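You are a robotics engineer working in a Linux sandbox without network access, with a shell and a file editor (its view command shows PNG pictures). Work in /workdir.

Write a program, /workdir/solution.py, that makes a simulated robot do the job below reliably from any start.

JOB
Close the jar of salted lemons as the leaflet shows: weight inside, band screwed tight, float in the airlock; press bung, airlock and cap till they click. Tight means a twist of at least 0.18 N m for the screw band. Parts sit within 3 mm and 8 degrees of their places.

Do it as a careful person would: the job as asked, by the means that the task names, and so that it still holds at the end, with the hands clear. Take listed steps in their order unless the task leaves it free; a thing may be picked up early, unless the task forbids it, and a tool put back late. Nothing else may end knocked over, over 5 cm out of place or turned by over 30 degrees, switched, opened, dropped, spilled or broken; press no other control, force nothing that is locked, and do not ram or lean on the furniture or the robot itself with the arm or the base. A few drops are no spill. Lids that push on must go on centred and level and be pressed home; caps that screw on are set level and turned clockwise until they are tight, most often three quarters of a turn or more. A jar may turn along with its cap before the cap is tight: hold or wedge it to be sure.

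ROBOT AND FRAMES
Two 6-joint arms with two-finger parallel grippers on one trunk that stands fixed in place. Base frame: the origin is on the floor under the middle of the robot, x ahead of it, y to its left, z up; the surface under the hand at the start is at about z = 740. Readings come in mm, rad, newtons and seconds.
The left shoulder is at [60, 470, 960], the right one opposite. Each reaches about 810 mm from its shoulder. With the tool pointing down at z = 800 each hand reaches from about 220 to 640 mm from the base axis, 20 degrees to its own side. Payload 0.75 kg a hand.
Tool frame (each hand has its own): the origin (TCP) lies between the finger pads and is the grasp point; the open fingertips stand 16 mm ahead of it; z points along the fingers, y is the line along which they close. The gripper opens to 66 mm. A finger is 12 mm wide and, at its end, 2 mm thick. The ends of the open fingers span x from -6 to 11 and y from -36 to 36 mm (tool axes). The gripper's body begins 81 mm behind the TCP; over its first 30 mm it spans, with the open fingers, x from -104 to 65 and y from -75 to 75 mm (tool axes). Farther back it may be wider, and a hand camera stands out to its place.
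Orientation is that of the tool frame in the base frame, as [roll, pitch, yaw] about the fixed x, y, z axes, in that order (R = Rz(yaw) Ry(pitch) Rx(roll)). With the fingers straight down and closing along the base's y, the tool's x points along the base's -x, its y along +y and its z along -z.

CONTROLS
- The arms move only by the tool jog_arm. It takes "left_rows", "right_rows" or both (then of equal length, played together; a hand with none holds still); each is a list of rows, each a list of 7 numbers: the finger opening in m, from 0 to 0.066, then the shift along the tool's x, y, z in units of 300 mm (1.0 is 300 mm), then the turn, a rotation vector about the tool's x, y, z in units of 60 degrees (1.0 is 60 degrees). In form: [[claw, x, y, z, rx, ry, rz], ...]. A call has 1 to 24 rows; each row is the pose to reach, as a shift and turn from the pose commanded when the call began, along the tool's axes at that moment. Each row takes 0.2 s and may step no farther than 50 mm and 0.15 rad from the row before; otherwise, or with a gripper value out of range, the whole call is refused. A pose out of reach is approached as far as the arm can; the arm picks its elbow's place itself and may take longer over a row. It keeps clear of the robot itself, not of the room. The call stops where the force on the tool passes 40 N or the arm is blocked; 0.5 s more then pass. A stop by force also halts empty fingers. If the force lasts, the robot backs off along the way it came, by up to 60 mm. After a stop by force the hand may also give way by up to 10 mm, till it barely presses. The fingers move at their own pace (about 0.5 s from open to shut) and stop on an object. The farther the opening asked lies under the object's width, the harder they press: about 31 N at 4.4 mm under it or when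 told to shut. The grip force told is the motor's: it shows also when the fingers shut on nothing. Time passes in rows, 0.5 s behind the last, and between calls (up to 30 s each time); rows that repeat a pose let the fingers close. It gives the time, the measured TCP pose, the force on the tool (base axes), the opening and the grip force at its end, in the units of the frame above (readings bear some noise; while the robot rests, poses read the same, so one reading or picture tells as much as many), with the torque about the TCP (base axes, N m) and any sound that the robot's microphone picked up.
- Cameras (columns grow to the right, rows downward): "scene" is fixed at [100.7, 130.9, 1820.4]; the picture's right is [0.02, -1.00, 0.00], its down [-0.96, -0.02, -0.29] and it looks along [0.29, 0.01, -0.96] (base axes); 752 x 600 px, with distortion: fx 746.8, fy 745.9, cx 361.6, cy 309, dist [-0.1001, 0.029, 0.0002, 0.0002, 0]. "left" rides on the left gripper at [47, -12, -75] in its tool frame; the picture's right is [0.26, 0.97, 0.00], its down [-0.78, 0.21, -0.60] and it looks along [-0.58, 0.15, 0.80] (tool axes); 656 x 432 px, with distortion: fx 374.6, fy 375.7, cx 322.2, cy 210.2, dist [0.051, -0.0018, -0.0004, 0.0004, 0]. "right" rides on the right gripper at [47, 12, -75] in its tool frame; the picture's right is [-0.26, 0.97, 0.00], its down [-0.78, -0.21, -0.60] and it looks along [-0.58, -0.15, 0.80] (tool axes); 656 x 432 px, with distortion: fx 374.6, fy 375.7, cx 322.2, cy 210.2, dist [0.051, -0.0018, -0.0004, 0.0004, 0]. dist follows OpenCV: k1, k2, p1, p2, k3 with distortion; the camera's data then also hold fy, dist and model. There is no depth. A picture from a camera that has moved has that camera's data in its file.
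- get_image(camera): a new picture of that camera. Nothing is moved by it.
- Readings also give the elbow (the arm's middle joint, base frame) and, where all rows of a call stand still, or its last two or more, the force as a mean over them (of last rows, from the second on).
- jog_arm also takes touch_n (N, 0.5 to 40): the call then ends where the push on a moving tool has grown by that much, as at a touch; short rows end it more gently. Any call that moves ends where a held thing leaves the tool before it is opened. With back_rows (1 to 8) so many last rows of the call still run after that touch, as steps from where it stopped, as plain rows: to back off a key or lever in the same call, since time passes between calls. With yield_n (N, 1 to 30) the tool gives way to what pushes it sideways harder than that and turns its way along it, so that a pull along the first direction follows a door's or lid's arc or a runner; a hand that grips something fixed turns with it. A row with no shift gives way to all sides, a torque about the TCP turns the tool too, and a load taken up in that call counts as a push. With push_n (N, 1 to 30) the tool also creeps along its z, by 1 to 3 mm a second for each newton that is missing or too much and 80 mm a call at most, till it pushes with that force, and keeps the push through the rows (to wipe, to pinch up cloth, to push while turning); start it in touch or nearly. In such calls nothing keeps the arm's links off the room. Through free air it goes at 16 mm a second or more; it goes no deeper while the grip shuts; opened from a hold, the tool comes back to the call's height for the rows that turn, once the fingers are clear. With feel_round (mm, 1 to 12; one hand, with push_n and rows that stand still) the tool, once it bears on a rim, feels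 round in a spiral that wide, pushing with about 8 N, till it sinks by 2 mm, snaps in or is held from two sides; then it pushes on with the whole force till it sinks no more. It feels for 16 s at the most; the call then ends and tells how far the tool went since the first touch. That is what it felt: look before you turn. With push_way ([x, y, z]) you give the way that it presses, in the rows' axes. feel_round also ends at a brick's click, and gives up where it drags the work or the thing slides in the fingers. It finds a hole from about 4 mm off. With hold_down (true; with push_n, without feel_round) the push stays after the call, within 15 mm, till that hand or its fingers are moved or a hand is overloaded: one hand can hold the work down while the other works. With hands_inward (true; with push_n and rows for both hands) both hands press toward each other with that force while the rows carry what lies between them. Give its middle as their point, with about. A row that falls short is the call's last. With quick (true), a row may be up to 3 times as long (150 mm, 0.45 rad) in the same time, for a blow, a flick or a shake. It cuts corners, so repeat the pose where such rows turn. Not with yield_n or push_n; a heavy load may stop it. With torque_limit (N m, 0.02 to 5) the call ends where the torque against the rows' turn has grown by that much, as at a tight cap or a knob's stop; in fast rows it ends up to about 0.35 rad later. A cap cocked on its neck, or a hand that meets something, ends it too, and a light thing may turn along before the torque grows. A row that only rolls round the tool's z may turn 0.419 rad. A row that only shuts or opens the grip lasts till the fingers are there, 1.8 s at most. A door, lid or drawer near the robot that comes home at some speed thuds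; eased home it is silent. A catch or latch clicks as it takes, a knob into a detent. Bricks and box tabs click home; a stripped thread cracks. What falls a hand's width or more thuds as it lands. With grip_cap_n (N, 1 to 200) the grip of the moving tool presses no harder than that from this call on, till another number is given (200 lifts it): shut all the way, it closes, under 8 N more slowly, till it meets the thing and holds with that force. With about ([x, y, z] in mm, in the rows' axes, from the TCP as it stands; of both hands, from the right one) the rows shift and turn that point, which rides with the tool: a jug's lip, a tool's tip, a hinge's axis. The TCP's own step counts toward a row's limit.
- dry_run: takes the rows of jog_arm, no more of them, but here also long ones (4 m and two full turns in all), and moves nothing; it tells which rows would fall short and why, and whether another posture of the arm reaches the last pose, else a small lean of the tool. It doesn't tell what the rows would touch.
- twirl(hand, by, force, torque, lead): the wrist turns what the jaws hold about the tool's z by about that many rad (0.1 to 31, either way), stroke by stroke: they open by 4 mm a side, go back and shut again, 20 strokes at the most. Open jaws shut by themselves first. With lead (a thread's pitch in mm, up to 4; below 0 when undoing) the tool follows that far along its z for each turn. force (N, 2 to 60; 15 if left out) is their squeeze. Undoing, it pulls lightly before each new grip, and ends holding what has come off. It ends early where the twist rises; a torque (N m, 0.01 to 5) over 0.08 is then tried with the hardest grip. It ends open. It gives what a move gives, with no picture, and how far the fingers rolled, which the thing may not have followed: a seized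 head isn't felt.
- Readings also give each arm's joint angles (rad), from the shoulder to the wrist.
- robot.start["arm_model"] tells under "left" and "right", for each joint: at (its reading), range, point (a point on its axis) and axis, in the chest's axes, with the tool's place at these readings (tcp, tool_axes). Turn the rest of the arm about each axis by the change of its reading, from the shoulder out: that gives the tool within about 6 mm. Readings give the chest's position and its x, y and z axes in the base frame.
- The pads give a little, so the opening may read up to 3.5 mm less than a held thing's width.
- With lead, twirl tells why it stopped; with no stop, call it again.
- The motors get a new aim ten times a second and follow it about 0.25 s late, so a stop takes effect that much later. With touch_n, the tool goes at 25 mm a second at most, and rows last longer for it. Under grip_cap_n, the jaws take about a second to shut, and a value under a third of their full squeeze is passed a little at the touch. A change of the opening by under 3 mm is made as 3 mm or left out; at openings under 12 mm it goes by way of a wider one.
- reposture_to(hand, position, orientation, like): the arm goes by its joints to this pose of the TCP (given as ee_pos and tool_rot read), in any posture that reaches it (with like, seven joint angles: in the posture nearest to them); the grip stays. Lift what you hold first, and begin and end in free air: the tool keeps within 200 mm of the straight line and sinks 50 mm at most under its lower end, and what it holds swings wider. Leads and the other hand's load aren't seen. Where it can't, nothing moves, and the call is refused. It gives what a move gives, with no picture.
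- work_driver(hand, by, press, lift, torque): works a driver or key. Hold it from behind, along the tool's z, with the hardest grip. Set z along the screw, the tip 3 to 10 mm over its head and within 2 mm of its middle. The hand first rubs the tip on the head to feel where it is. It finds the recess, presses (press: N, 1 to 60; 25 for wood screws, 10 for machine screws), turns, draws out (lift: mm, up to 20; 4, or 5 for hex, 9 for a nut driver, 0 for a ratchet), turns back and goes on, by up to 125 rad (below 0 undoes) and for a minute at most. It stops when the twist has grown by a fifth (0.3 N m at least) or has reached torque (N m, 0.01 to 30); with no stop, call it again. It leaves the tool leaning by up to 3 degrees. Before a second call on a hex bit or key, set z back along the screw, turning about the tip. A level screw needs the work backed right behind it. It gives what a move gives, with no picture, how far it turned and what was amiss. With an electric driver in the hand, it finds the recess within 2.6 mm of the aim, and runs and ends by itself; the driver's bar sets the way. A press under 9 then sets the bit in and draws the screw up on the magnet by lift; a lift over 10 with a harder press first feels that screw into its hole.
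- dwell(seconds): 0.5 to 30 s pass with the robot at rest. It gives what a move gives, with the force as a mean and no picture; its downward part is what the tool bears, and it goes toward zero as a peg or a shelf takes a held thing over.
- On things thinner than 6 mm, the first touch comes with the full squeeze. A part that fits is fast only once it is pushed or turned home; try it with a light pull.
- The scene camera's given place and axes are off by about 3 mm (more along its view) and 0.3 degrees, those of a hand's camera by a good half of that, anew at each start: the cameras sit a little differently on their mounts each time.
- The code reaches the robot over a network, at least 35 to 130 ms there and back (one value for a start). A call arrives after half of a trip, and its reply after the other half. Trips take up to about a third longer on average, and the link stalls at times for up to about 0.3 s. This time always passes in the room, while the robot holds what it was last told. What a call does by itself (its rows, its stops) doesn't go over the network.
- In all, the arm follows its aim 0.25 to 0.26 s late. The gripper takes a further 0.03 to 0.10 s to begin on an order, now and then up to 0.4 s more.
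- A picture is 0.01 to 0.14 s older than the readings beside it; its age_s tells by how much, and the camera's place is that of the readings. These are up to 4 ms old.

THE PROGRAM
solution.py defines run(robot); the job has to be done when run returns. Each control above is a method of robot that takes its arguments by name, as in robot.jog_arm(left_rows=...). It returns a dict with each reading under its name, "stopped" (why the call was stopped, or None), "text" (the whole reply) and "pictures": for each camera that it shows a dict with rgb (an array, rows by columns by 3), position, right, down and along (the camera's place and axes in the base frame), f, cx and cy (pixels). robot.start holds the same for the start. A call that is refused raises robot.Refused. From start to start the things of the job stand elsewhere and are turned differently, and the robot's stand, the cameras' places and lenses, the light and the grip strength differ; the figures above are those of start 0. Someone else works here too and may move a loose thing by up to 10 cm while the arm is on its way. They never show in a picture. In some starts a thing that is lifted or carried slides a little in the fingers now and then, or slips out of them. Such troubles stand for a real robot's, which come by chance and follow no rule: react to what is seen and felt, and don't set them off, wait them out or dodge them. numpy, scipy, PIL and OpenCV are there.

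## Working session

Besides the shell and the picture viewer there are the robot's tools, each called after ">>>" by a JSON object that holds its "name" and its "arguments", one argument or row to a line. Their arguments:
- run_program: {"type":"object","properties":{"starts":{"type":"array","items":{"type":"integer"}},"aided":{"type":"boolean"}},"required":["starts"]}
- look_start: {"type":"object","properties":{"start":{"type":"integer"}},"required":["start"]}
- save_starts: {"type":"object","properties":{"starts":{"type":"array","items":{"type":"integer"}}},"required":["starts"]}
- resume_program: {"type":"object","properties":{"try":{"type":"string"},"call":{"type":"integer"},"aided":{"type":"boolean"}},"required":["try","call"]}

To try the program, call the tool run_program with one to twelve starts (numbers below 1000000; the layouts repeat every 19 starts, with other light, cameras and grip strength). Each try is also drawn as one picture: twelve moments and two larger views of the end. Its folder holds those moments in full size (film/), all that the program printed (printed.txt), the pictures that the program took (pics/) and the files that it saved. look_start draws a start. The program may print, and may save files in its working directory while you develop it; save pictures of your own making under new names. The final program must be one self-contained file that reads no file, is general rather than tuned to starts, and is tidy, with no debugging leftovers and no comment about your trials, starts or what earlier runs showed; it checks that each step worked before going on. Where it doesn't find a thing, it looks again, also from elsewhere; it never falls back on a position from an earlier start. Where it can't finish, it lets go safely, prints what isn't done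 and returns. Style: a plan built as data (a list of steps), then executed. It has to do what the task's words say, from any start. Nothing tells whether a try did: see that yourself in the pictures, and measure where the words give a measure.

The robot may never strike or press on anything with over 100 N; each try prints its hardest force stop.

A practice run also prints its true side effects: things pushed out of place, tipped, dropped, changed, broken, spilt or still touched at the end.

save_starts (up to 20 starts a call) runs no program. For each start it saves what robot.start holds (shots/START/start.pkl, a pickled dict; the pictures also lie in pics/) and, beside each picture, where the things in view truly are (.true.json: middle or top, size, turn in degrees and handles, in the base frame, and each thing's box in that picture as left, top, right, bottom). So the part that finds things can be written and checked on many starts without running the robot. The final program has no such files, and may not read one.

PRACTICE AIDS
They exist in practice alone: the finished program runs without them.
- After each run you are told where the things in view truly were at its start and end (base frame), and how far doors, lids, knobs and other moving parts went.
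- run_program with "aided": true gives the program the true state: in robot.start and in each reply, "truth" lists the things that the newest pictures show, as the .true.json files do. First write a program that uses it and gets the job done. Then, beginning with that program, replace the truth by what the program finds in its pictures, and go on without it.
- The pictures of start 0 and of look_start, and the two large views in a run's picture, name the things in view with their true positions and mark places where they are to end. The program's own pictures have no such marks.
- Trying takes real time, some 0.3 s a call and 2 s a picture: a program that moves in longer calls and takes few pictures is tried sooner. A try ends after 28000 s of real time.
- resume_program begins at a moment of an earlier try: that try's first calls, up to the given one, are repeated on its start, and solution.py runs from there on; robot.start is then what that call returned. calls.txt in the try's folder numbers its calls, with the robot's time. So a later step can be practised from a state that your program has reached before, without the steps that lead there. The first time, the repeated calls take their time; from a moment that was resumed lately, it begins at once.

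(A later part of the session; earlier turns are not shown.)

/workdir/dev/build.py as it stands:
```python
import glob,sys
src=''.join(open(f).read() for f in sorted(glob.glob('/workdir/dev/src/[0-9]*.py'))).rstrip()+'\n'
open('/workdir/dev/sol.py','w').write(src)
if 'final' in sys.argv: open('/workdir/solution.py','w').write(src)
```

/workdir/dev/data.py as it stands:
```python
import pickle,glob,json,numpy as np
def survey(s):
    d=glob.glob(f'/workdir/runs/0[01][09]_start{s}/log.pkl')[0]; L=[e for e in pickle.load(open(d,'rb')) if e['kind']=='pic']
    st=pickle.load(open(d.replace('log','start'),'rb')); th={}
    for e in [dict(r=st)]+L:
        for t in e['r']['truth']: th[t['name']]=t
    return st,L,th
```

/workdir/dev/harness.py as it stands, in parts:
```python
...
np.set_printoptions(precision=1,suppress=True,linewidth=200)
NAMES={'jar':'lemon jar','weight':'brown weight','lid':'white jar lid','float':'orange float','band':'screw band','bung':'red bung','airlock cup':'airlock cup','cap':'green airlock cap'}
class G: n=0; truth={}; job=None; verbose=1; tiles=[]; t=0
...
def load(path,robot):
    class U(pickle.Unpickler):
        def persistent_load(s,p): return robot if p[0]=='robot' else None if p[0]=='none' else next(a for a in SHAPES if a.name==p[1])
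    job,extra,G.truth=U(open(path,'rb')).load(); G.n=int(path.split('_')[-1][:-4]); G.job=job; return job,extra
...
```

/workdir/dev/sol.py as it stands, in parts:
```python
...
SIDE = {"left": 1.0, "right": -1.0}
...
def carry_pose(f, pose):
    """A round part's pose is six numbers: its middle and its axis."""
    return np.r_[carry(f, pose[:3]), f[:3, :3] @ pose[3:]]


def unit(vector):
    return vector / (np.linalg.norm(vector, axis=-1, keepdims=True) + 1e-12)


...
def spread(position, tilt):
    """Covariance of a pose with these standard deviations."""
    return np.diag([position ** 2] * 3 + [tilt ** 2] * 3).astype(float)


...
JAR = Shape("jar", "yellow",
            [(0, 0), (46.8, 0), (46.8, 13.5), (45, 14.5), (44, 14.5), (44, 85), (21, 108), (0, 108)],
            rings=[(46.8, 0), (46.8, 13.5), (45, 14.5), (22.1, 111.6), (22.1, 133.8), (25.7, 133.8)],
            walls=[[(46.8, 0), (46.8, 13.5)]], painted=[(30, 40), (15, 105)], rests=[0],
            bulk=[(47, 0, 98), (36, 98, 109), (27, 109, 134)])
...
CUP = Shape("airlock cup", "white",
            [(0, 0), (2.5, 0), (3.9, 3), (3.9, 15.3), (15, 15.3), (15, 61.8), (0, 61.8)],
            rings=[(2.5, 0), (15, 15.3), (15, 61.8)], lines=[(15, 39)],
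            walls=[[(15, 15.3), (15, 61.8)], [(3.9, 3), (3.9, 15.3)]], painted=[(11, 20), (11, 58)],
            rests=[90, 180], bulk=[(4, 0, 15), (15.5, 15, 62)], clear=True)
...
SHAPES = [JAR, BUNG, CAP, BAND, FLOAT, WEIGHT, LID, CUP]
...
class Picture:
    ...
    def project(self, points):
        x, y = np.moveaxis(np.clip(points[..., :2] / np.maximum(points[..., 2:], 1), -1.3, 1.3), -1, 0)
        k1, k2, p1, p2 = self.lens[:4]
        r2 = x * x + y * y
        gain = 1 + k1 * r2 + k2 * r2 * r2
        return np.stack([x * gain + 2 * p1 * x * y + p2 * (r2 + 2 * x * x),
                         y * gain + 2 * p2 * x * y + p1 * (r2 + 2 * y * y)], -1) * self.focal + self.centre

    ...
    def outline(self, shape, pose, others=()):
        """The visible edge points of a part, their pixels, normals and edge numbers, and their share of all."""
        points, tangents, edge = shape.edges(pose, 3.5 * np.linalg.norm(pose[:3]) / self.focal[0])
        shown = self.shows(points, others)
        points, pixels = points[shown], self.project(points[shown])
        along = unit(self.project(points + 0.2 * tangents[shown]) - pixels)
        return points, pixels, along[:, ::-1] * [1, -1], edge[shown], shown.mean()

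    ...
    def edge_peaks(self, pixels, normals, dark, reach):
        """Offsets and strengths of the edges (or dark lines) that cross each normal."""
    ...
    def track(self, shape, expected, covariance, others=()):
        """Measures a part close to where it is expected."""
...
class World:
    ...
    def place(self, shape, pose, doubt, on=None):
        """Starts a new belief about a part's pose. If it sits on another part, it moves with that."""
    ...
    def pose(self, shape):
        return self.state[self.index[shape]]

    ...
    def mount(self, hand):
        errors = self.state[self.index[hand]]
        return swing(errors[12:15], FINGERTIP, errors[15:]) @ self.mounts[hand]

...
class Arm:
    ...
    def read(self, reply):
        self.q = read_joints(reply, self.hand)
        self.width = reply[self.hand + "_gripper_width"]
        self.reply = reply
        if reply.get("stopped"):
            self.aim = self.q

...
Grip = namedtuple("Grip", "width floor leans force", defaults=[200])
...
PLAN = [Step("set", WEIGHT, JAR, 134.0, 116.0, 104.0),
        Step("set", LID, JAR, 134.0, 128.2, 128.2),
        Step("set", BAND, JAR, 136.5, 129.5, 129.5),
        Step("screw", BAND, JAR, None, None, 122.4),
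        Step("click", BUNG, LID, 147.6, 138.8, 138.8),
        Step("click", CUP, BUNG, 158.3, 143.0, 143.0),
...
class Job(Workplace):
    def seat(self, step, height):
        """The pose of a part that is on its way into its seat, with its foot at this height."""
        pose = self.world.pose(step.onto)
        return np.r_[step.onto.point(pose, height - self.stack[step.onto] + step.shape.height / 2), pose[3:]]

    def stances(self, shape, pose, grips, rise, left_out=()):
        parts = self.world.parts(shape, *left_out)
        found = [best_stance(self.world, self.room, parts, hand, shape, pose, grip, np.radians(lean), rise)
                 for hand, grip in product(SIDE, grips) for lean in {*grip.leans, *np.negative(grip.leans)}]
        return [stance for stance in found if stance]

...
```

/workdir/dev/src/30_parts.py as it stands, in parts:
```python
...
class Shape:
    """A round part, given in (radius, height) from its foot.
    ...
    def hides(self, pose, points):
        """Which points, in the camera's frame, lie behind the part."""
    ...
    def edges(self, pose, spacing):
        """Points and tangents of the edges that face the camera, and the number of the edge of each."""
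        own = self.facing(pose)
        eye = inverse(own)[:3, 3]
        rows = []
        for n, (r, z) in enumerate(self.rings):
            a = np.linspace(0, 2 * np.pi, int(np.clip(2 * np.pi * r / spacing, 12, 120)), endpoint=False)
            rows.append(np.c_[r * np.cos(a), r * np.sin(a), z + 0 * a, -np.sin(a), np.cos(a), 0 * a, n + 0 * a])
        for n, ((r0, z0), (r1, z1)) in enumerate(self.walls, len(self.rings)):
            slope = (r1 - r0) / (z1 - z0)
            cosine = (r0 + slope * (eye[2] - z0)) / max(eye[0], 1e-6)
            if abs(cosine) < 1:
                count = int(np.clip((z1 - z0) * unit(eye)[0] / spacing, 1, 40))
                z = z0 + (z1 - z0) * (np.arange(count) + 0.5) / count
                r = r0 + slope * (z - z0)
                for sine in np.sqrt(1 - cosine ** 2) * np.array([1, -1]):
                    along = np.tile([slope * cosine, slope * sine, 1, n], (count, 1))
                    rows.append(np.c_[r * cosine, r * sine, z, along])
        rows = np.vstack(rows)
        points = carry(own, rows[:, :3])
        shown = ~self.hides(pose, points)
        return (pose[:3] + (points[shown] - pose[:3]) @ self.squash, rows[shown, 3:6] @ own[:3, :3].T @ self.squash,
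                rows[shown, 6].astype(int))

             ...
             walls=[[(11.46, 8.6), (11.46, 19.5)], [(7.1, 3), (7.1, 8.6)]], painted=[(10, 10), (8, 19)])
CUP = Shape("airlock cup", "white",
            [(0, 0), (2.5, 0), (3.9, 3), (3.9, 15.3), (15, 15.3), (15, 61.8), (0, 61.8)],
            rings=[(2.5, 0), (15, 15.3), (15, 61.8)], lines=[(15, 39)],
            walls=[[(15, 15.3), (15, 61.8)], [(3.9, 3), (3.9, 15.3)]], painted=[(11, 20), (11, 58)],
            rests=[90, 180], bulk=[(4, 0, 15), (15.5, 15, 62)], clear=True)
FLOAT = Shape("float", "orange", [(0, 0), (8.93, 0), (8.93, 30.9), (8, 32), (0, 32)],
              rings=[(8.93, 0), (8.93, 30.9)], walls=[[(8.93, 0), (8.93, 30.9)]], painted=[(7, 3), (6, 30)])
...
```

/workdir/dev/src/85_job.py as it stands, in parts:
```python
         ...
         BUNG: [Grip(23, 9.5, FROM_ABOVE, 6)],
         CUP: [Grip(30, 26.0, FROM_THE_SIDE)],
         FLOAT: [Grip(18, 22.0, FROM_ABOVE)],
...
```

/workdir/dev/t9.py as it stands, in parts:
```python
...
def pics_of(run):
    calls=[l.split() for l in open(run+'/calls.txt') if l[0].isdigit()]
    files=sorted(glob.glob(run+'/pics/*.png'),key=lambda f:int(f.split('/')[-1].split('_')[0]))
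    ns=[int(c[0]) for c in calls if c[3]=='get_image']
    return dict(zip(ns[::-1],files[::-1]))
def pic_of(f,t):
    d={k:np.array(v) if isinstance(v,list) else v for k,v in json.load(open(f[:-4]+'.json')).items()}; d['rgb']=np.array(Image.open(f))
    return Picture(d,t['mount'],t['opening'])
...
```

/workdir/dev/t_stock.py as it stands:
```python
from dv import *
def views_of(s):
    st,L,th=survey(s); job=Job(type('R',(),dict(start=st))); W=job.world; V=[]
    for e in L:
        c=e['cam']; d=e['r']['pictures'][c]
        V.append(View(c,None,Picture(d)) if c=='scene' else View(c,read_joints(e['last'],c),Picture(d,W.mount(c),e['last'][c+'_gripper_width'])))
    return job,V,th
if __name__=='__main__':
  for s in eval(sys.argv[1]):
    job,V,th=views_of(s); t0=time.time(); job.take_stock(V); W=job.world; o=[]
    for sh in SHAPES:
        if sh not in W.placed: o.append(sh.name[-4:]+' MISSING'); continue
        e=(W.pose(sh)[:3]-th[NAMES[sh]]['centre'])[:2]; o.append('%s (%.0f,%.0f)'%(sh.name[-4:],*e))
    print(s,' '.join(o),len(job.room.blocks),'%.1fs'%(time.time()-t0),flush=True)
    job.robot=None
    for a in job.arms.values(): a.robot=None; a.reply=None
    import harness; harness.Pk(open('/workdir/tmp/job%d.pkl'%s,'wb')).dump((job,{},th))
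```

View /workdir/tmp/v.png

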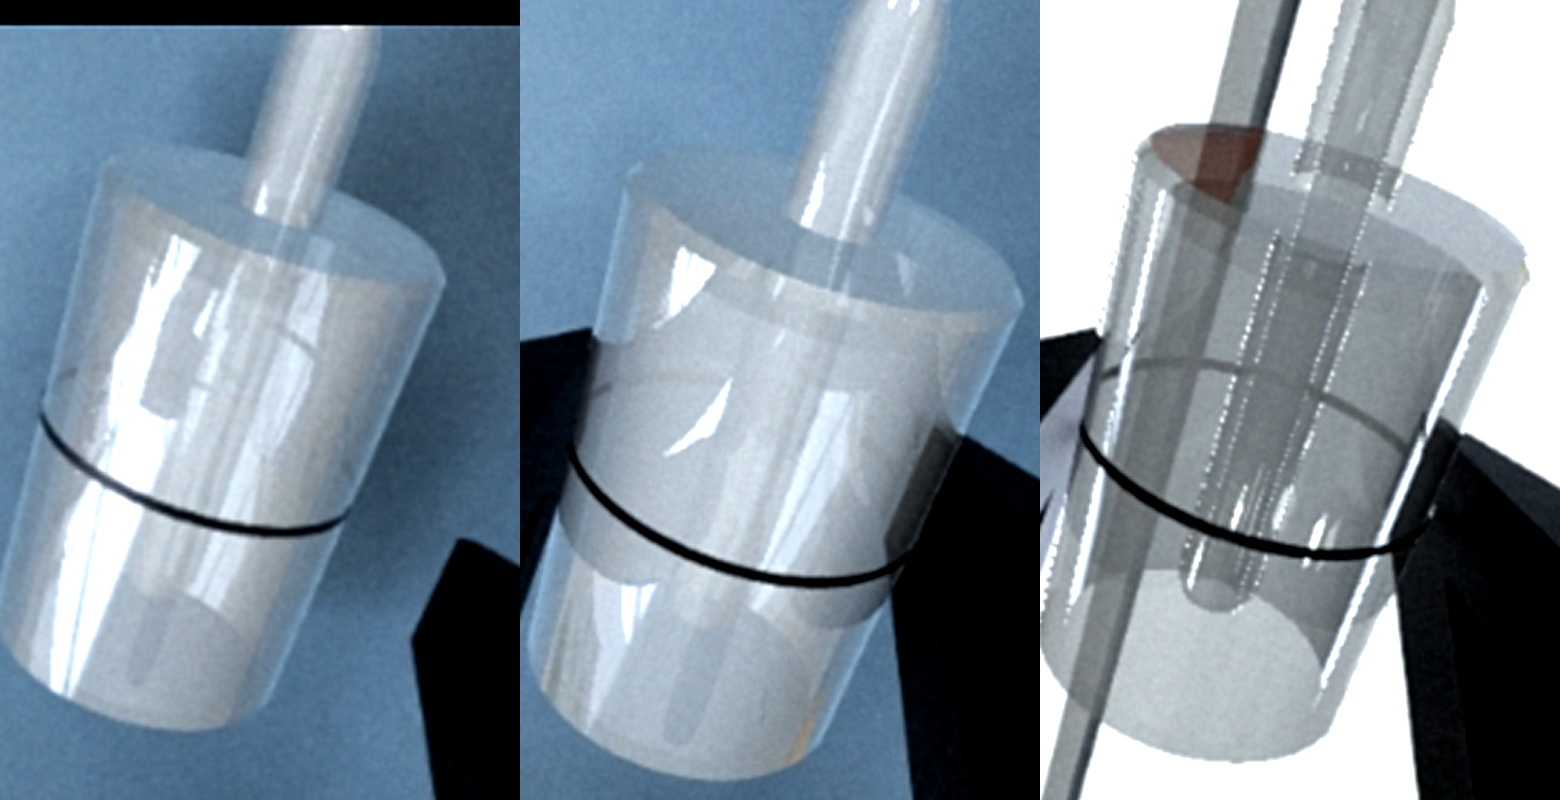

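```bash
cd /workdir && python - <<'E'
p='dev/src/30_parts.py'; s=open(p).read()
s=s.replace("        shown = ~self.hides(pose, points)\n","        shown = ~self.hides(pose, points) | (self.clear & (rows[:, 6] >= len(self.rings)))\n")
open(p,'w').write(s)
E
python dev/build.py; cat > dev/t10.py <<'E'
from t9 import *
def cup(ri,ro=15,extra=True):
    return Shape("airlock cup", "white",
            [(0, 0), (2.5, 0), (3.9, 3), (3.9, 15.3), (ro, 15.3), (ro, 61.8), (0, 61.8)],
            rings=[(2.5, 0), (ro, 15.3), (ro, 61.8)], lines=[(ro, 39)],
            walls=[[(ro, 15.3), (ro, 61.8)], [(3.9, 3), (3.9, 15.3)]]+[[(ri,18),(ri,61)]]*(ri>0), painted=[(11, 20), (11, 58)],
            rests=[90, 180], bulk=[(4, 0, 15), (15.5, 15, 62)], clear=True)
cases=[]
for r in ('022','023','024'):
    run=glob.glob('runs/%s*'%r)[0]; P=pics_of(run)
    for t in pickle.load(open(run+'/tracks.pkl','rb')):
        if t['shape']=='airlock cup': cases.append((r,t,pic_of(P[t['n']],t)))
cases.append(('024b',cases[-1][1],pic_of('runs/024_start22/pics/302_left.png',cases[-1][1])))
rng=np.random.default_rng(0)
for ri in (0,12.5,12.8,13.1,13.4):
  sh=cup(ri); print('ri',ri)
  for r,t,pic in cases:
    R=pic.mount[:3,:3]; o=[];q=[]
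    for k in range(8):
        exp=t['exp']+np.r_[rng.normal(0,1.2,3),0,0,0]
        s=pic.track(sh,exp,spread(2,.03)); o.append(R@(s.pose-t['exp'])[:3]); q.append(s.quality)
    print('  ',r,t['n'],np.mean(o,0),'sd',np.std(o,0),'q %.2f'%np.mean(q))
E
python dev/t10.py
```

```text
ri 0
   022 248 [-0.35 -0.38 -0.  ] sd [0.23 0.34 0.53] q 0.41
   022 255 [-0.3   0.04 -1.2 ] sd [0.08 0.01 0.06] q 0.31
   023 248 [-0.49 -0.64 -0.04] sd [0.27 0.36 0.69] q 0.41
   024 248 [-0.69  0.22  1.24] sd [0.4  0.53 1.  ] q 0.39
   024 254 [ 0.21  0.7  -2.04] sd [0.44 0.51 0.72] q 0.28
   024b 254 [ 2.07 -0.   -0.95] sd [0.39 0.24 0.87] q 0.46
ri 12.5
   022 248 [-0.41 -0.45  0.29] sd [0.47 0.75 1.19] q 0.37
   022 255 [ 0.43 -0.44 -1.81] sd [0.38 0.23 0.39] q 0.28
   023 248 [-0.65 -0.45  0.44] sd [0.38 0.72 0.99] q 0.36
   024 248 [-0.19 -0.56  0.15] sd [0.36 0.59 0.92] q 0.36
   024 254 [ 0.44  0.58 -2.32] sd [0.33 0.64 0.56] q 0.25
   024b 254 [ 2.47  0.12 -2.  ] sd [0.04 0.   0.03] q 0.51
ri 12.8
   022 248 [-0.33 -0.62  0.09] sd [0.37 0.62 0.87] q 0.37
   022 255 [ 0.2  -0.4  -1.56] sd [0.32 0.2  0.3 ] q 0.29
   023 248 [-0.52 -0.66  0.07] sd [0.31 0.5  0.8 ] q 0.37
   024 248 [-0.3  -0.39  0.41] sd [0.46 0.72 1.12] q 0.36
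   024 254 [ 0.31  0.62 -2.19] sd [0.39 0.53 0.59] q 0.26
   024b 254 [ 2.28  0.15 -1.48] sd [0.07 0.05 0.26] q 0.49
ri 13.1
   022 248 [-0.53 -0.32  0.52] sd [0.49 0.64 1.19] q 0.38
   022 255 [-0.08  0.02 -1.51] sd [0.27 0.02 0.27] q 0.31
   023 248 [-0.65 -0.51  0.41] sd [0.4  0.55 1.03] q 0.38
   024 248 [-0.14 -0.55 -0.06] sd [0.21 0.29 0.44] q 0.37
   024 254 [ 0.3   0.56 -2.25] sd [0.48 0.49 0.81] q 0.27
   024b 254 [ 2.27  0.11 -1.21] sd [0.26 0.24 0.77] q 0.45
ri 13.4
   022 248 [-0.2  -0.78 -0.29] sd [0.01 0.   0.02] q 0.40
   022 255 [-0.21  0.04 -1.34] sd [0.06 0.01 0.02] q 0.32
   023 248 [-0.48 -0.75 -0.03] sd [0.27 0.37 0.67] q 0.39
   024 248 [-0.27 -0.37  0.24] sd [0.34 0.48 0.89] q 0.37
   024 254 [ 0.76  0.12 -2.92] sd [0.03 0.01 0.04] q 0.30
   024b 254 [ 2.36  0.1  -1.61] sd [0.25 0.16 0.58] q 0.49
```

```bash
cd /workdir && cat > dev/t11.py <<'E'
exec(open('/workdir/dev/t10.py').read().split("rng=")[0])
sh=cup(13.4); out=[]
for r,t,pic in [cases[i] for i in (3,4,5)]:
    s=pic.track(sh,t['exp'],spread(2,.03)); pose=s.pose; print(pic.mount[:3,:3]@(pose-t['exp'])[:3],np.degrees(pic.mount[:3,:3]@(pose-t['exp'])[3:]),carry_pose(pic.mount,pose))
    u=pic.project(pose[:3]); k=9.5*pose[2]/pic.focal[0]
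    im=cv2.warpAffine(pic.rgb,np.array([[k,0,260-k*u[0]],[0,k,450-k*u[1]]]),(520,800),flags=cv2.INTER_CUBIC)
    im=np.clip((im-110.)*1.8+128,0,255).astype(np.uint8)
    for p in pic.outline(sh,pose)[1][::2]: cv2.circle(im,tuple(np.round(((p-u)*k+[260,450])*16).astype(int)),18,(255,0,255),-1,cv2.LINE_AA,4)
    out.append(im)
cv2.imwrite('tmp/v.png',np.hstack(out)[...,::-1])
E
python dev/t11.py
```

```text
[-0.11 -0.6  -0.13] [ 0.01 -0.91 -0.78] [ 7.56  4.41 41.75 -1.   -0.02 -0.02]
[ 0.72  0.11 -2.94] [ 0.   -0.47 -0.61] [ 9.71  0.11  8.98 -1.   -0.01 -0.01]
[ 2.56  0.07 -1.95] [ 0.06 -0.09 -2.88] [11.55  0.07  9.97 -1.   -0.   -0.05]
```

View /workdir/tmp/v.png

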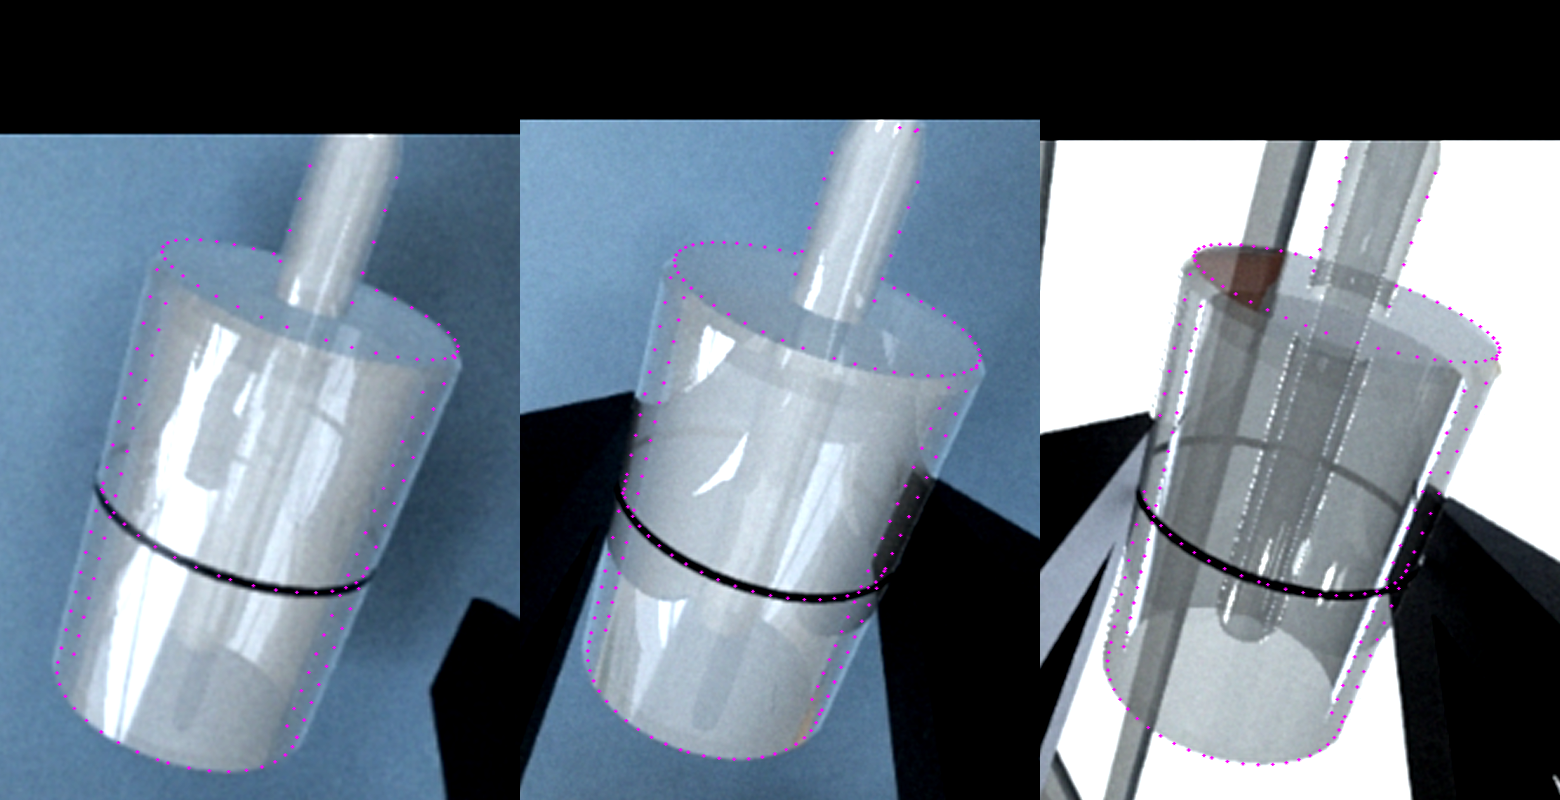

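```bash
cd /workdir && cat > dev/t11.py <<'E'
exec(open('/workdir/dev/t10.py').read().split("rng=")[0])
from data import survey
th=survey(22)[2]
for n in ('airlock cup','orange float','green airlock cap','red bung','white jar lid'): print(n,th[n]['size'],th[n]['centre'])
def cup(ro=16,ri=13.5,rb=15,zb=15.3,zl=39,rl=16.1,rs=3.9,rt=15.8,zt=61.8,zi=17.5):
    return Shape("airlock cup", "white",
            [(0, 0), (2.5, 0), (rs, 3), (rs, zb), (rb, zb),(ro,zb+2), (ro, zt), (0, zt)],
            rings=[(2.5, 0), (rb, zb), (rt, zt)], lines=[(rl, zl)],
            walls=[[(ro, zb+2), (ro, zt-.5)], [(rs, 3), (rs, zb)]]+[[(ri,18),(ri,61)]]*(ri>0), painted=[(11, 20), (11, 58)],
            rests=[90, 180], bulk=[(4, 0, 15), (15.5, 15, 62)], clear=True)
sh=cup(**eval(sys.argv[1])); out=[]
for i,(r,t,pic) in enumerate(cases):
    s=pic.track(sh,t['exp'],spread(2,.03)); s=pic.fit(sh,s.pose,spread(3,.05)); pose=s.pose; print('%.2f'%s.quality,pic.mount[:3,:3]@(pose-t['exp'])[:3],np.degrees(pic.mount[:3,:3]@(pose-t['exp'])[3:]),carry_pose(pic.mount,pose))
    pts,px,nm,edge,_=pic.outline(sh,pose); off,st=pic.edge_peaks(px,nm,edge<1,5); 
    c=pic.project(pose[:3]+((pts-pose[:3])@pose[3:])[:,None]*pose[3:]); ax=unit(pic.project(pose[:3]+pose[3:])-pic.project(pose[:3]))
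    o=off[np.arange(len(px)),(st**2/(1+(off/3)**2)).argmax(1)]*pts[:,2]/pic.focal[0]
    rad=(nm*unit(px-c)).sum(1); axi=nm@ax
    print('     ',*['e%d r%+.2f z%+.2f'%(e,np.median((o*np.sign(rad))[(edge==e)&(abs(axi)<.5)]) if ((edge==e)&(abs(axi)<.5)).any() else np.nan,np.median((o*np.sign(axi))[(edge==e)&(abs(axi)>.7)]) if ((edge==e)&(abs(axi)>.7)).any() else np.nan) for e in np.unique(edge)])
    if i<3: continue
    u=pic.project(pose[:3]); k=9.5*pose[2]/pic.focal[0]
    im=cv2.warpAffine(pic.rgb,np.array([[k,0,260-k*u[0]],[0,k,450-k*u[1]]]),(520,800),flags=cv2.INTER_CUBIC)
    im=np.clip((im-110.)*1.8+128,0,255).astype(np.uint8)
    for p in pic.outline(sh,pose)[1][::2]: cv2.circle(im,tuple(np.round(((p-u)*k+[260,450])*16).astype(int)),18,(255,0,255),-1,cv2.LINE_AA,4)
    out.append(im)
cv2.imwrite('tmp/v.png',np.hstack(out)[100:,:,::-1])
E
python dev/t11.py "{}"
```

```text
Traceback (most recent call last):
  File "/workdir/dev/t11.py", line 3, in <module>
    th=survey(22)[2]
       ~~~~~~^^^^
  File "/workdir/dev/data.py", line 3, in survey
    d=glob.glob(f'/workdir/runs/0[01][09]_start{s}/log.pkl')[0]; L=[e for e in pickle.load(open(d,'rb')) if e['kind']=='pic']
                                                                                                            ~^^^^^^^^
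KeyError: 'kind'
```

View /workdir/tmp/v.png

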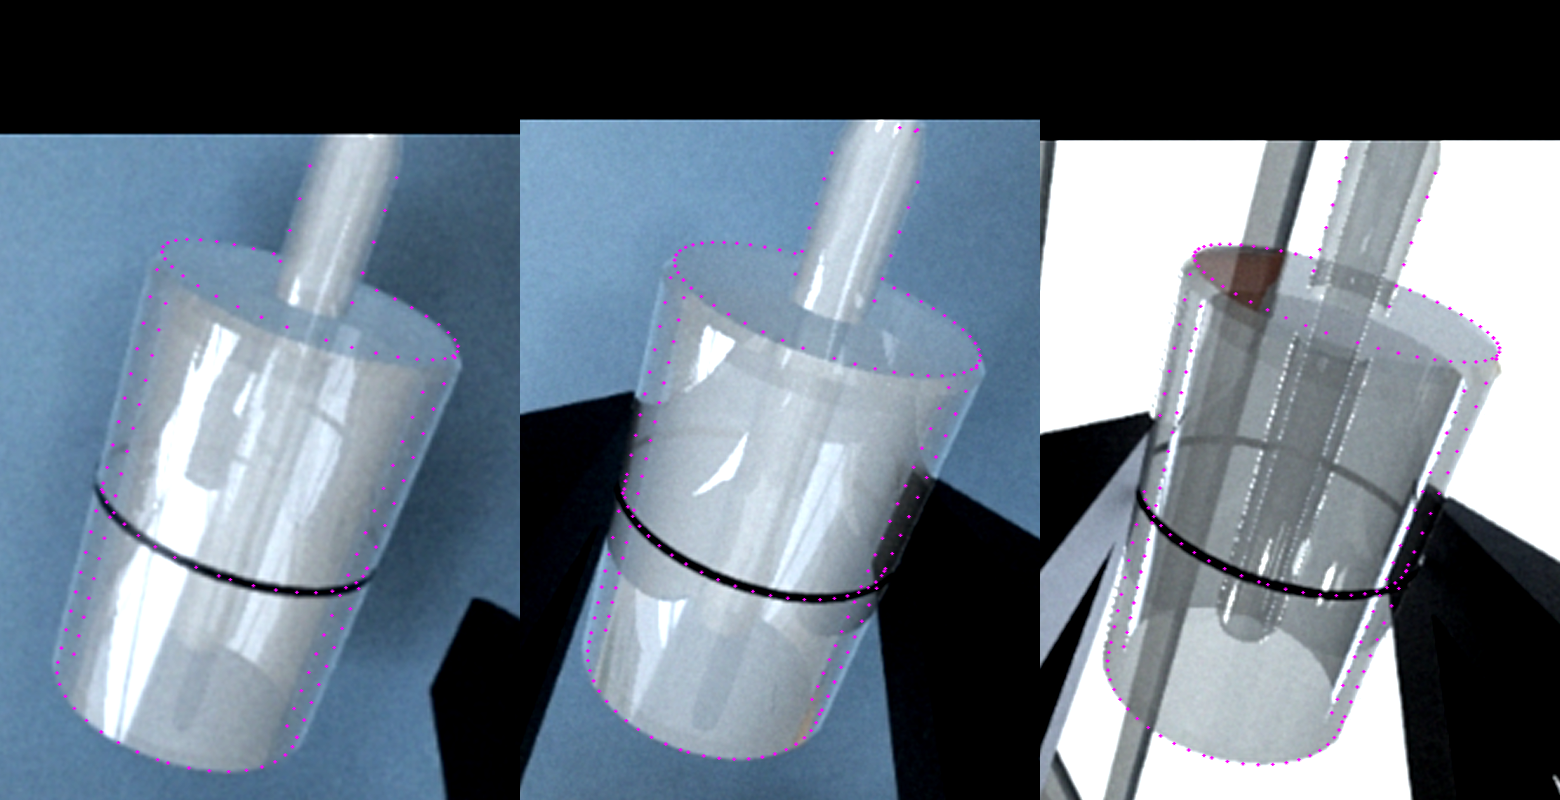

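```bash
cd /workdir && sed -i "s#d=glob.glob(f'/workdir/runs/0\[01\]\[09\]_start{s}/log.pkl')\[0\]#d=f'/workdir/runs/{9 if s<31 else 10:03d}_start{s}/log.pkl'#" dev/data.py && python dev/t11.py "{}"
```

```text
airlock cup [32.0, 32.0, 62.0] [334.0, 207.0, 756.0]
orange float [18.0, 18.0, 33.0] [344.0, 103.0, 756.0]
green airlock cap [39.0, 39.0, 13.0] [297.0, -128.0, 746.0]
red bung [23.0, 22.0, 21.0] [351.0, 321.0, 750.0]
white jar lid [51.0, 51.0, 20.0] [484.0, 59.0, 750.0]
0.45 [-0.23 -0.51  0.75] [ 0.03 -0.98 -1.41] [ 7.7   4.51 43.07 -1.   -0.02 -0.02]
      e0 r+0.05 z-0.03 e2 r-0.30 z+0.30 e3 r+0.01 z-0.01 e4 r+0.04 z+nan e5 r+0.05 z+nan e6 r-0.01 z+nan
0.42 [ 0.46  0.14 -0.89] [ 0.   -0.45 -0.03] [ 6.31  0.14  9.79 -1.   -0.01 -0.01]
      e0 r+0.17 z-0.01 e1 r+0.24 z-0.02 e2 r-0.08 z+0.48 e3 r+0.01 z+0.02 e4 r+0.02 z+nan e5 r-0.57 z+nan e6 r-0.00 z+nan
0.44 [-0.41 -0.62  0.79] [ 0.02 -1.13 -1.41] [10.52  8.56 46.03 -1.   -0.02 -0.01]
      e0 r+0.09 z-0.03 e2 r-0.32 z+0.21 e3 r-0.03 z-0.01 e4 r+0.04 z+nan e5 r+0.06 z+nan e6 r-0.04 z+nan
0.44 [-0.13 -0.35  0.88] [ 0.03 -1.09 -1.41] [ 7.54  4.67 42.76 -1.   -0.02 -0.03]
      e0 r+0.13 z-0.04 e2 r-0.10 z+0.17 e3 r-0.02 z+0.01 e4 r+0.05 z+nan e5 r+0.03 z+nan e6 r+0.00 z+nan
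0.42 [ 0.94  0.34 -2.05] [ 0.02 -0.81 -1.52] [ 9.93  0.34  9.87 -1.   -0.01 -0.02]
      e0 r+0.16 z-0.02 e2 r+0.08 z+0.19 e3 r+0.02 z+0.01 e4 r+0.10 z+nan e5 r-0.45 z+nan e6 r+0.02 z+nan
0.50 [2.03 0.32 0.28] [ 0.04 -0.42 -2.16] [11.02  0.32 12.2  -1.   -0.01 -0.03]
      e0 r+0.31 z-0.01 e2 r+0.24 z+0.21 e3 r+0.32 z+0.67 e4 r-0.02 z+nan e5 r+0.11 z+nan e6 r-0.18 z+nan
```

View /workdir/tmp/v.png

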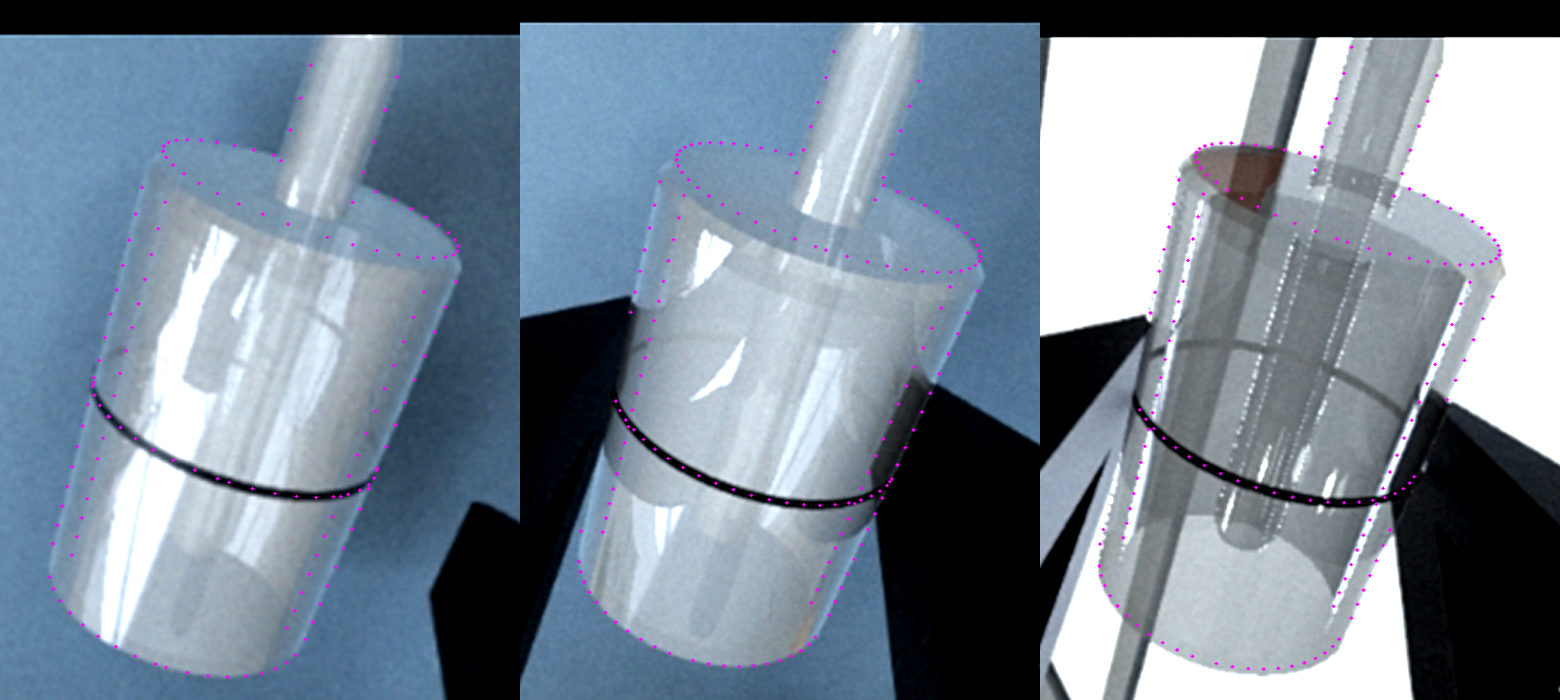

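```bash
cd /workdir && python - <<'E'
p='dev/src/30_parts.py'; s=open(p).read()
a=s.index('CUP = Shape('); b=s.index('FLOAT = Shape(')
s=s[:a]+'''CUP = Shape("airlock cup", "white",
            [(0, 0), (2.5, 0), (3.9, 3), (3.9, 15.3), (15, 15.3), (16, 17.3), (16, 61.8), (0, 61.8)],
            rings=[(2.5, 0), (15, 15.4), (15.8, 61.8)], lines=[(16.1, 39)],
            walls=[[(16, 17.3), (16, 61.3)], [(13.5, 18), (13.5, 61)], [(3.9, 3), (3.9, 15.3)]],
            painted=[(11, 20), (11, 58)], rests=[90, 180], bulk=[(4, 0, 15), (16, 15, 62)], clear=True)
'''+s[b:]
open(p,'w').write(s)
p='dev/src/85_job.py'; s=open(p).read()
s=s.replace("Grip(30, 26.0","Grip(32, 26.0")
open(p,'w').write(s)
E
python dev/build.py; (python dev/t_stock.py "range(19,29)" > tmp/a.txt & python dev/t_stock.py "range(29,38)" > tmp/b.txt; wait); cat tmp/a.txt tmp/b.txt | cut -c1-170; cat dev/t6.py
```

```text
19 jar (5,1) bung (3,3) cap (6,1) band (7,1) loat (8,2) ight (4,2) lid (7,2)  cup (2,3) 4 14.9s
20 jar (1,0) bung (1,0) cap (-1,0) band (-1,0) loat (-0,-0) ight (1,0) lid (-0,0)  cup (0,0) 3 12.7s
21 jar (0,-0) bung (1,-0) cap (-0,-1) band (-0,-1) loat (0,-1) ight (1,-0) lid (1,-1)  cup (0,-1) 3 14.0s
22 jar (4,-1) bung (2,-1) cap (5,-2) band (4,-1) loat (4,-1) ight (3,-0) lid (4,-1)  cup (3,-0) 4 14.2s
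23 jar (-4,2) bung (-5,5) cap (0,3) band (-1,2) loat (-3,3) ight (-1,3) lid (-1,1)  cup (-6,4) 4 14.1s
24 jar (2,-2) bung (2,-2) cap (3,-2) band (2,-3) loat (2,-3) ight (2,-2) lid (3,-2)  cup (2,-2) 4 14.8s
25 jar (2,1) bung (1,2) cap (1,1) band (1,0) loat (1,0) ight (1,1) lid (1,1)  cup (1,0) 4 14.0s
26 jar (-1,1) bung (-1,2) cap (0,2) band (0,1) loat (-1,2) ight (-0,2) lid (-0,2)  cup (-1,2) 3 14.0s
27 jar (3,2) bung (2,2) cap (4,3) band (3,2) loat (4,2) ight (3,2) lid (3,2)  cup (2,3) 4 14.0s
28 jar (-1,-1) bung (1,-2) cap (1,-2) band (-0,-1) loat (-0,-2) ight (0,-2) lid (-1,-2)  cup (1,-1) 4 14.6s
29 jar (0,-5) bung (1,-4) cap (-3,-6) band (-1,-4) loat (-1,-7) ight (1,-3) lid (-2,-5)  cup (1,-2) 4 14.7s
30 jar (5,1) bung (4,1) cap (4,1) band (5,2) loat (5,0) ight (4,1) lid (5,1)  cup (4,1) 4 13.4s
31 jar (-1,-3) bung (-1,-3) cap (-1,-3) band (-2,-3) loat (-1,-3) ight (-1,-2) lid (-2,-4)  cup (-1,-3) 4 14.3s
32 jar (2,-2) bung (1,-2) cap (2,-1) band (2,-3) loat (2,-2) ight (2,-1) lid (2,-2)  cup (2,-1) 4 14.7s
33 jar (0,-0) bung (0,-1) cap (1,-1) band (1,-0) loat (2,-0) ight (1,-0) lid (1,-1)  cup (-0,-0) 4 14.5s
34 jar (2,-2) bung (2,-1) cap (1,-1) band (2,-1) loat (2,-1) ight (2,-2) lid (2,-2)  cup (2,-2) 4 14.5s
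35 jar (-4,2) bung (-4,2) cap (-3,1) band (-3,1) loat (-3,2) ight (-4,1) lid (-3,2)  cup (-4,2) 4 14.7s
36 jar (5,3) bung (4,3) cap (5,3) band (4,3) loat (4,3) ight (5,3) lid (5,3)  cup (4,3) 4 14.4s
37 jar (-2,0) bung (-2,0) cap (-3,-0) band (-2,0) loat (-2,-1) ight (-1,0) lid (-2,0)  cup (-3,0) 4 14.2s
from t_stock import *
import harness
for s in eval(sys.argv[1]):
    W,V,th=views_of(s); M=take_stock(W,V); job=Job.__new__(Job); job.world=W; job.marks=M; job.room=Room(W,V); job.stack=[JAR]; job.held=None; print(s,len(job.room.blocks),end=' ')
    for st in PLAN:
        t0=time.time(); c,a,b=job.choose(st); print('%s %s c%.1f(%.1f,%.1f) l%d'%(st.shape.name[-4:],a.hand[0],c,a.cost,b.cost,round(np.degrees(a.lean))) if a else st.shape.name+' NONE',end=' | ')
        p=job.seat(st); p[2]-=st.drop; job.marks[st.shape]=W.mark(st.shape,p); job.stack.append(st.shape)
    print('%.1fs'%(time.time()-t0),flush=True)
```

```bash
cd /workdir && cat > dev/t6.py <<'E'
from dv import *
import harness
from harness import show
def job_of(s):
    class U(pickle.Unpickler):
        def persistent_load(_,p): return None if p[0]!='shape' else next(a for a in SHAPES if a.name==p[1])
    job,_,th=U(open('/workdir/tmp/job%d.pkl'%s,'rb')).load(); return job,th
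def upto(job,n):
    for st in PLAN[:n]:
        job.world.place(st.shape,job.seat(st,st.seat),[1,1,1,.01,.01,.01]); job.stack[st.shape]=st.seat
if __name__=='__main__':
  for s in eval(sys.argv[1]):
    job,th=job_of(s); upto(job,5); st=PLAN[5]; W=job.world
    g=[Grip(32,26.,(40,50,60,70,80,90))]
    takes=job.stances(CUP,W.pose(CUP),g,40); puts=job.stances(CUP,job.seat(st,st.leave),g,40,job.stack)
    print(s%19,'cup',W.pose(CUP)[:2].round(),'ax %d'%np.degrees(np.arctan2(*W.pose(CUP)[4:2:-1])),'jar',W.pose(JAR)[:2].round())
    for h in SIDE:
        f=lambda L,l: min([a.cost for a in L if a.hand==h and abs(np.degrees(a.lean)-l)<1]+[99])
        print('   ',h[0],' '.join('%d:%s/%s'%(l,*['-' if x>50 else '%.1f'%x for x in (f(takes,l),f(puts,l))]) for l in (40,50,70,90,-90,-80,-70,-60,-50,-40)),flush=True)
E
(python dev/t6.py "range(19,29)" > tmp/a.txt & python dev/t6.py "range(29,38)" > tmp/b.txt; wait); cat tmp/a.txt tmp/b.txt
```

```text
0 cup [473. 449.] ax 145 jar [367. 117.]
    l 40:13.9/0.1 50:0.4/0.3 70:0.3/0.0 90:0.3/0.0 -90:0.0/0.3 -80:0.0/0.3 -70:0.1/0.2 -60:0.3/0.2 -50:0.4/0.1 -40:0.1/0.1
    r 40:-/0.0 50:-/0.1 70:-/0.4 90:-/0.0 -90:-/0.4 -80:-/0.4 -70:-/0.4 -60:-/0.3 -50:-/0.3 -40:-/0.3
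1 cup [507. 175.] ax -81 jar [553.  23.]
    l 40:-/0.0 50:-/0.1 70:33.5/0.4 90:19.6/0.0 -90:19.9/0.4 -80:20.7/0.4 -70:21.4/0.4 -60:22.4/0.3 -50:-/0.3 -40:-/0.4
    r 40:-/1.0 50:-/0.0 70:-/0.5 90:-/0.0 -90:-/0.5 -80:-/0.4 -70:-/0.5 -60:-/0.3 -50:-/0.3 -40:-/1.4
2 cup [501.  88.] ax -96 jar [421. 216.]
    l 40:-/0.2 50:-/0.3 70:44.6/0.0 90:0.1/0.0 -90:0.4/0.3 -80:0.6/0.2 -70:1.6/0.2 -60:-/0.2 -50:-/0.1 -40:-/0.1
    r 40:18.2/- 50:3.5/- 70:-/1.8 90:-/0.5 -90:-/1.1 -80:-/1.3 -70:-/1.8 -60:-/- -50:3.4/- -40:14.5/-
3 cup [337. 207.] ax 0 jar [372.   0.]
    l 40:36.7/0.0 50:13.5/0.3 70:0.0/0.1 90:0.0/0.0 -90:0.2/0.5 -80:0.2/0.4 -70:0.3/0.3 -60:0.3/0.3 -50:0.7/0.2 -40:17.9/0.2
    r 40:-/0.0 50:-/0.3 70:-/0.1 90:-/0.0 -90:-/0.4 -80:-/0.4 -70:-/0.3 -60:-/0.2 -50:-/0.2 -40:-/0.2
4 cup [489. 416.] ax -149 jar [375. 127.]
    l 40:14.6/0.2 50:0.6/0.3 70:0.2/0.0 90:0.3/0.0 -90:0.0/0.3 -80:0.0/0.3 -70:0.1/0.2 -60:0.4/0.2 -50:0.3/0.1 -40:0.4/0.1
    r 40:-/0.1 50:-/0.1 70:-/0.4 90:-/0.0 -90:-/0.4 -80:-/0.4 -70:-/0.4 -60:-/0.3 -50:-/0.3 -40:-/0.5
5 cup [449.  91.] ax -26 jar [457. -81.]
    l 40:-/0.1 50:-/0.1 70:-/0.4 90:0.1/0.0 -90:0.5/0.5 -80:1.4/0.4 -70:-/0.4 -60:-/0.3 -50:-/0.3 -40:-/0.5
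    r 40:-/0.0 50:-/0.3 70:-/0.1 90:22.8/0.0 -90:22.8/0.5 -80:-/0.3 -70:-/0.3 -60:-/0.2 -50:-/0.2 -40:-/0.2
6 cup [441. -97.] ax 76 jar [440. 113.]
    l 40:-/0.1 50:34.7/0.3 70:15.5/0.0 90:-/0.0 -90:-/0.4 -80:-/0.3 -70:39.8/0.3 -60:1.7/0.2 -50:2.1/0.2 -40:44.4/0.1
    r 40:-/1.0 50:-/0.0 70:14.7/0.5 90:0.6/0.0 -90:1.8/0.5 -80:1.9/0.4 -70:2.5/0.5 -60:-/0.3 -50:-/0.3 -40:-/1.4
7 cup [571. 211.] ax 70 jar [513. -43.]
    l 40:31.4/0.2 50:26.0/0.1 70:21.0/0.4 90:20.8/0.0 -90:20.8/0.5 -80:20.8/0.4 -70:20.9/0.5 -60:21.9/0.3 -50:26.1/0.3 -40:28.0/0.7
    r 40:-/0.0 50:-/0.2 70:-/0.2 90:-/0.0 -90:-/0.5 -80:-/0.4 -70:-/0.4 -60:-/0.3 -50:-/0.3 -40:-/0.3
8 cup [432. 108.] ax -140 jar [476.   4.]
    l 40:15.5/0.0 50:1.9/0.2 70:0.2/0.2 90:0.1/0.0 -90:0.1/0.4 -80:0.2/0.4 -70:0.4/0.4 -60:1.3/0.3 -50:1.6/0.3 -40:2.0/0.3
    r 40:15.9/0.0 50:2.7/0.2 70:-/0.3 90:-/0.0 -90:-/0.5 -80:-/0.4 -70:-/0.4 -60:35.0/0.3 -50:2.2/0.3 -40:2.2/0.3
9 cup [309. 129.] ax 37 jar [ 341. -126.]
    l 40:19.4/0.0 50:2.1/0.1 70:1.0/0.4 90:1.4/0.0 -90:1.3/0.4 -80:1.4/0.4 -70:1.3/0.4 -60:1.7/0.3 -50:1.7/0.3 -40:1.9/0.3
    r 40:-/0.2 50:-/0.3 70:-/0.0 90:-/0.0 -90:-/0.3 -80:-/0.3 -70:-/0.2 -60:-/0.2 -50:-/0.1 -40:-/0.1
10 cup [315. 150.] ax -174 jar [527.  95.]
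    l 40:13.3/0.0 50:0.2/0.2 70:0.2/0.2 90:0.2/0.0 -90:0.0/0.5 -80:0.1/0.4 -70:0.1/0.3 -60:0.2/0.3 -50:0.4/0.2 -40:0.4/0.2
    r 40:-/- 50:2.0/1.2 70:0.9/0.6 90:24.2/0.1 -90:24.2/0.6 -80:29.8/0.4 -70:0.9/0.6 -60:1.1/0.5 -50:2.1/1.5 -40:-/-
11 cup [581. 308.] ax -85 jar [387.  24.]
    l 40:-/0.1 50:-/0.3 70:30.1/0.1 90:0.1/0.0 -90:0.3/0.5 -80:2.4/0.4 -70:24.6/0.3 -60:43.7/0.2 -50:48.7/0.2 -40:-/0.2
    r 40:-/0.0 50:-/0.3 70:-/0.2 90:-/0.0 -90:-/0.5 -80:-/0.4 -70:-/0.3 -60:-/0.3 -50:-/0.2 -40:-/0.2
12 cup [485. 387.] ax 78 jar [428. 136.]
    l 40:14.2/0.1 50:2.4/0.3 70:2.7/0.0 90:3.1/0.0 -90:13.3/0.3 -80:3.1/0.3 -70:2.9/0.2 -60:2.8/0.2 -50:2.6/0.1 -40:2.6/0.1
    r 40:-/2.7 50:-/0.0 70:-/0.5 90:-/0.0 -90:-/0.5 -80:-/0.4 -70:-/0.5 -60:-/0.4 -50:-/0.4 -40:-/2.9
13 cup [410.  52.] ax -100 jar [ 349. -140.]
    l 40:-/0.0 50:-/0.1 70:14.6/0.4 90:0.0/0.0 -90:0.3/0.4 -80:0.4/0.4 -70:0.8/0.4 -60:-/0.3 -50:-/0.3 -40:-/0.4
    r 40:49.6/0.2 50:33.0/0.3 70:1.8/0.0 90:-/0.0 -90:-/0.3 -80:0.5/0.3 -70:0.2/0.2 -60:0.1/0.2 -50:1.0/0.1 -40:17.6/0.1
14 cup [440. 263.] ax -26 jar [440.  91.]
    l 40:-/0.1 50:-/0.3 70:16.3/0.0 90:1.1/0.0 -90:2.0/0.4 -80:1.6/0.4 -70:1.1/0.3 -60:2.7/0.2 -50:38.3/0.2 -40:-/0.2
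    r 40:-/0.1 50:-/0.1 70:-/0.4 90:-/0.0 -90:-/0.4 -80:-/0.4 -70:-/0.4 -60:-/0.3 -50:-/0.3 -40:-/0.4
15 cup [373. 157.] ax 61 jar [301. -52.]
    l 40:16.8/0.0 50:14.6/0.3 70:14.3/0.1 90:13.9/0.0 -90:13.5/0.5 -80:14.3/0.4 -70:14.3/0.3 -60:14.5/0.3 -50:14.5/0.2 -40:20.9/0.2
    r 40:-/0.1 50:-/0.3 70:-/0.0 90:-/0.0 -90:-/0.4 -80:-/0.3 -70:-/0.2 -60:-/0.2 -50:-/0.2 -40:-/0.1
16 cup [384. 191.] ax -8 jar [406.  62.]
    l 40:-/0.1 50:44.2/0.3 70:15.3/0.0 90:15.7/0.0 -90:16.0/0.4 -80:16.2/0.3 -70:16.1/0.3 -60:16.1/0.2 -50:18.0/0.2 -40:-/0.2
    r 40:-/0.0 50:-/0.2 70:-/0.3 90:-/0.0 -90:-/0.4 -80:-/0.4 -70:-/0.3 -60:-/0.3 -50:-/0.2 -40:-/0.3
17 cup [350. 176.] ax -171 jar [517.  66.]
    l 40:13.7/0.0 50:0.2/0.2 70:0.2/0.2 90:0.2/0.0 -90:0.0/0.4 -80:0.1/0.4 -70:0.1/0.4 -60:0.2/0.3 -50:0.4/0.2 -40:0.4/0.2
    r 40:-/2.0 50:-/0.0 70:-/0.5 90:-/0.0 -90:-/0.5 -80:-/0.4 -70:-/0.5 -60:-/0.3 -50:-/0.4 -40:-/2.1
18 cup [333. 187.] ax -65 jar [458. -46.]
    l 40:13.7/0.0 50:0.1/0.1 70:0.0/0.3 90:0.0/0.0 -90:0.3/0.4 -80:0.3/0.4 -70:0.4/0.4 -60:0.7/0.3 -50:0.9/0.3 -40:1.3/0.3
    r 40:-/0.0 50:49.6/0.2 70:-/0.1 90:-/0.0 -90:-/0.5 -80:-/0.4 -70:-/0.3 -60:-/0.3 -50:49.6/0.2 -40:-/0.2
```

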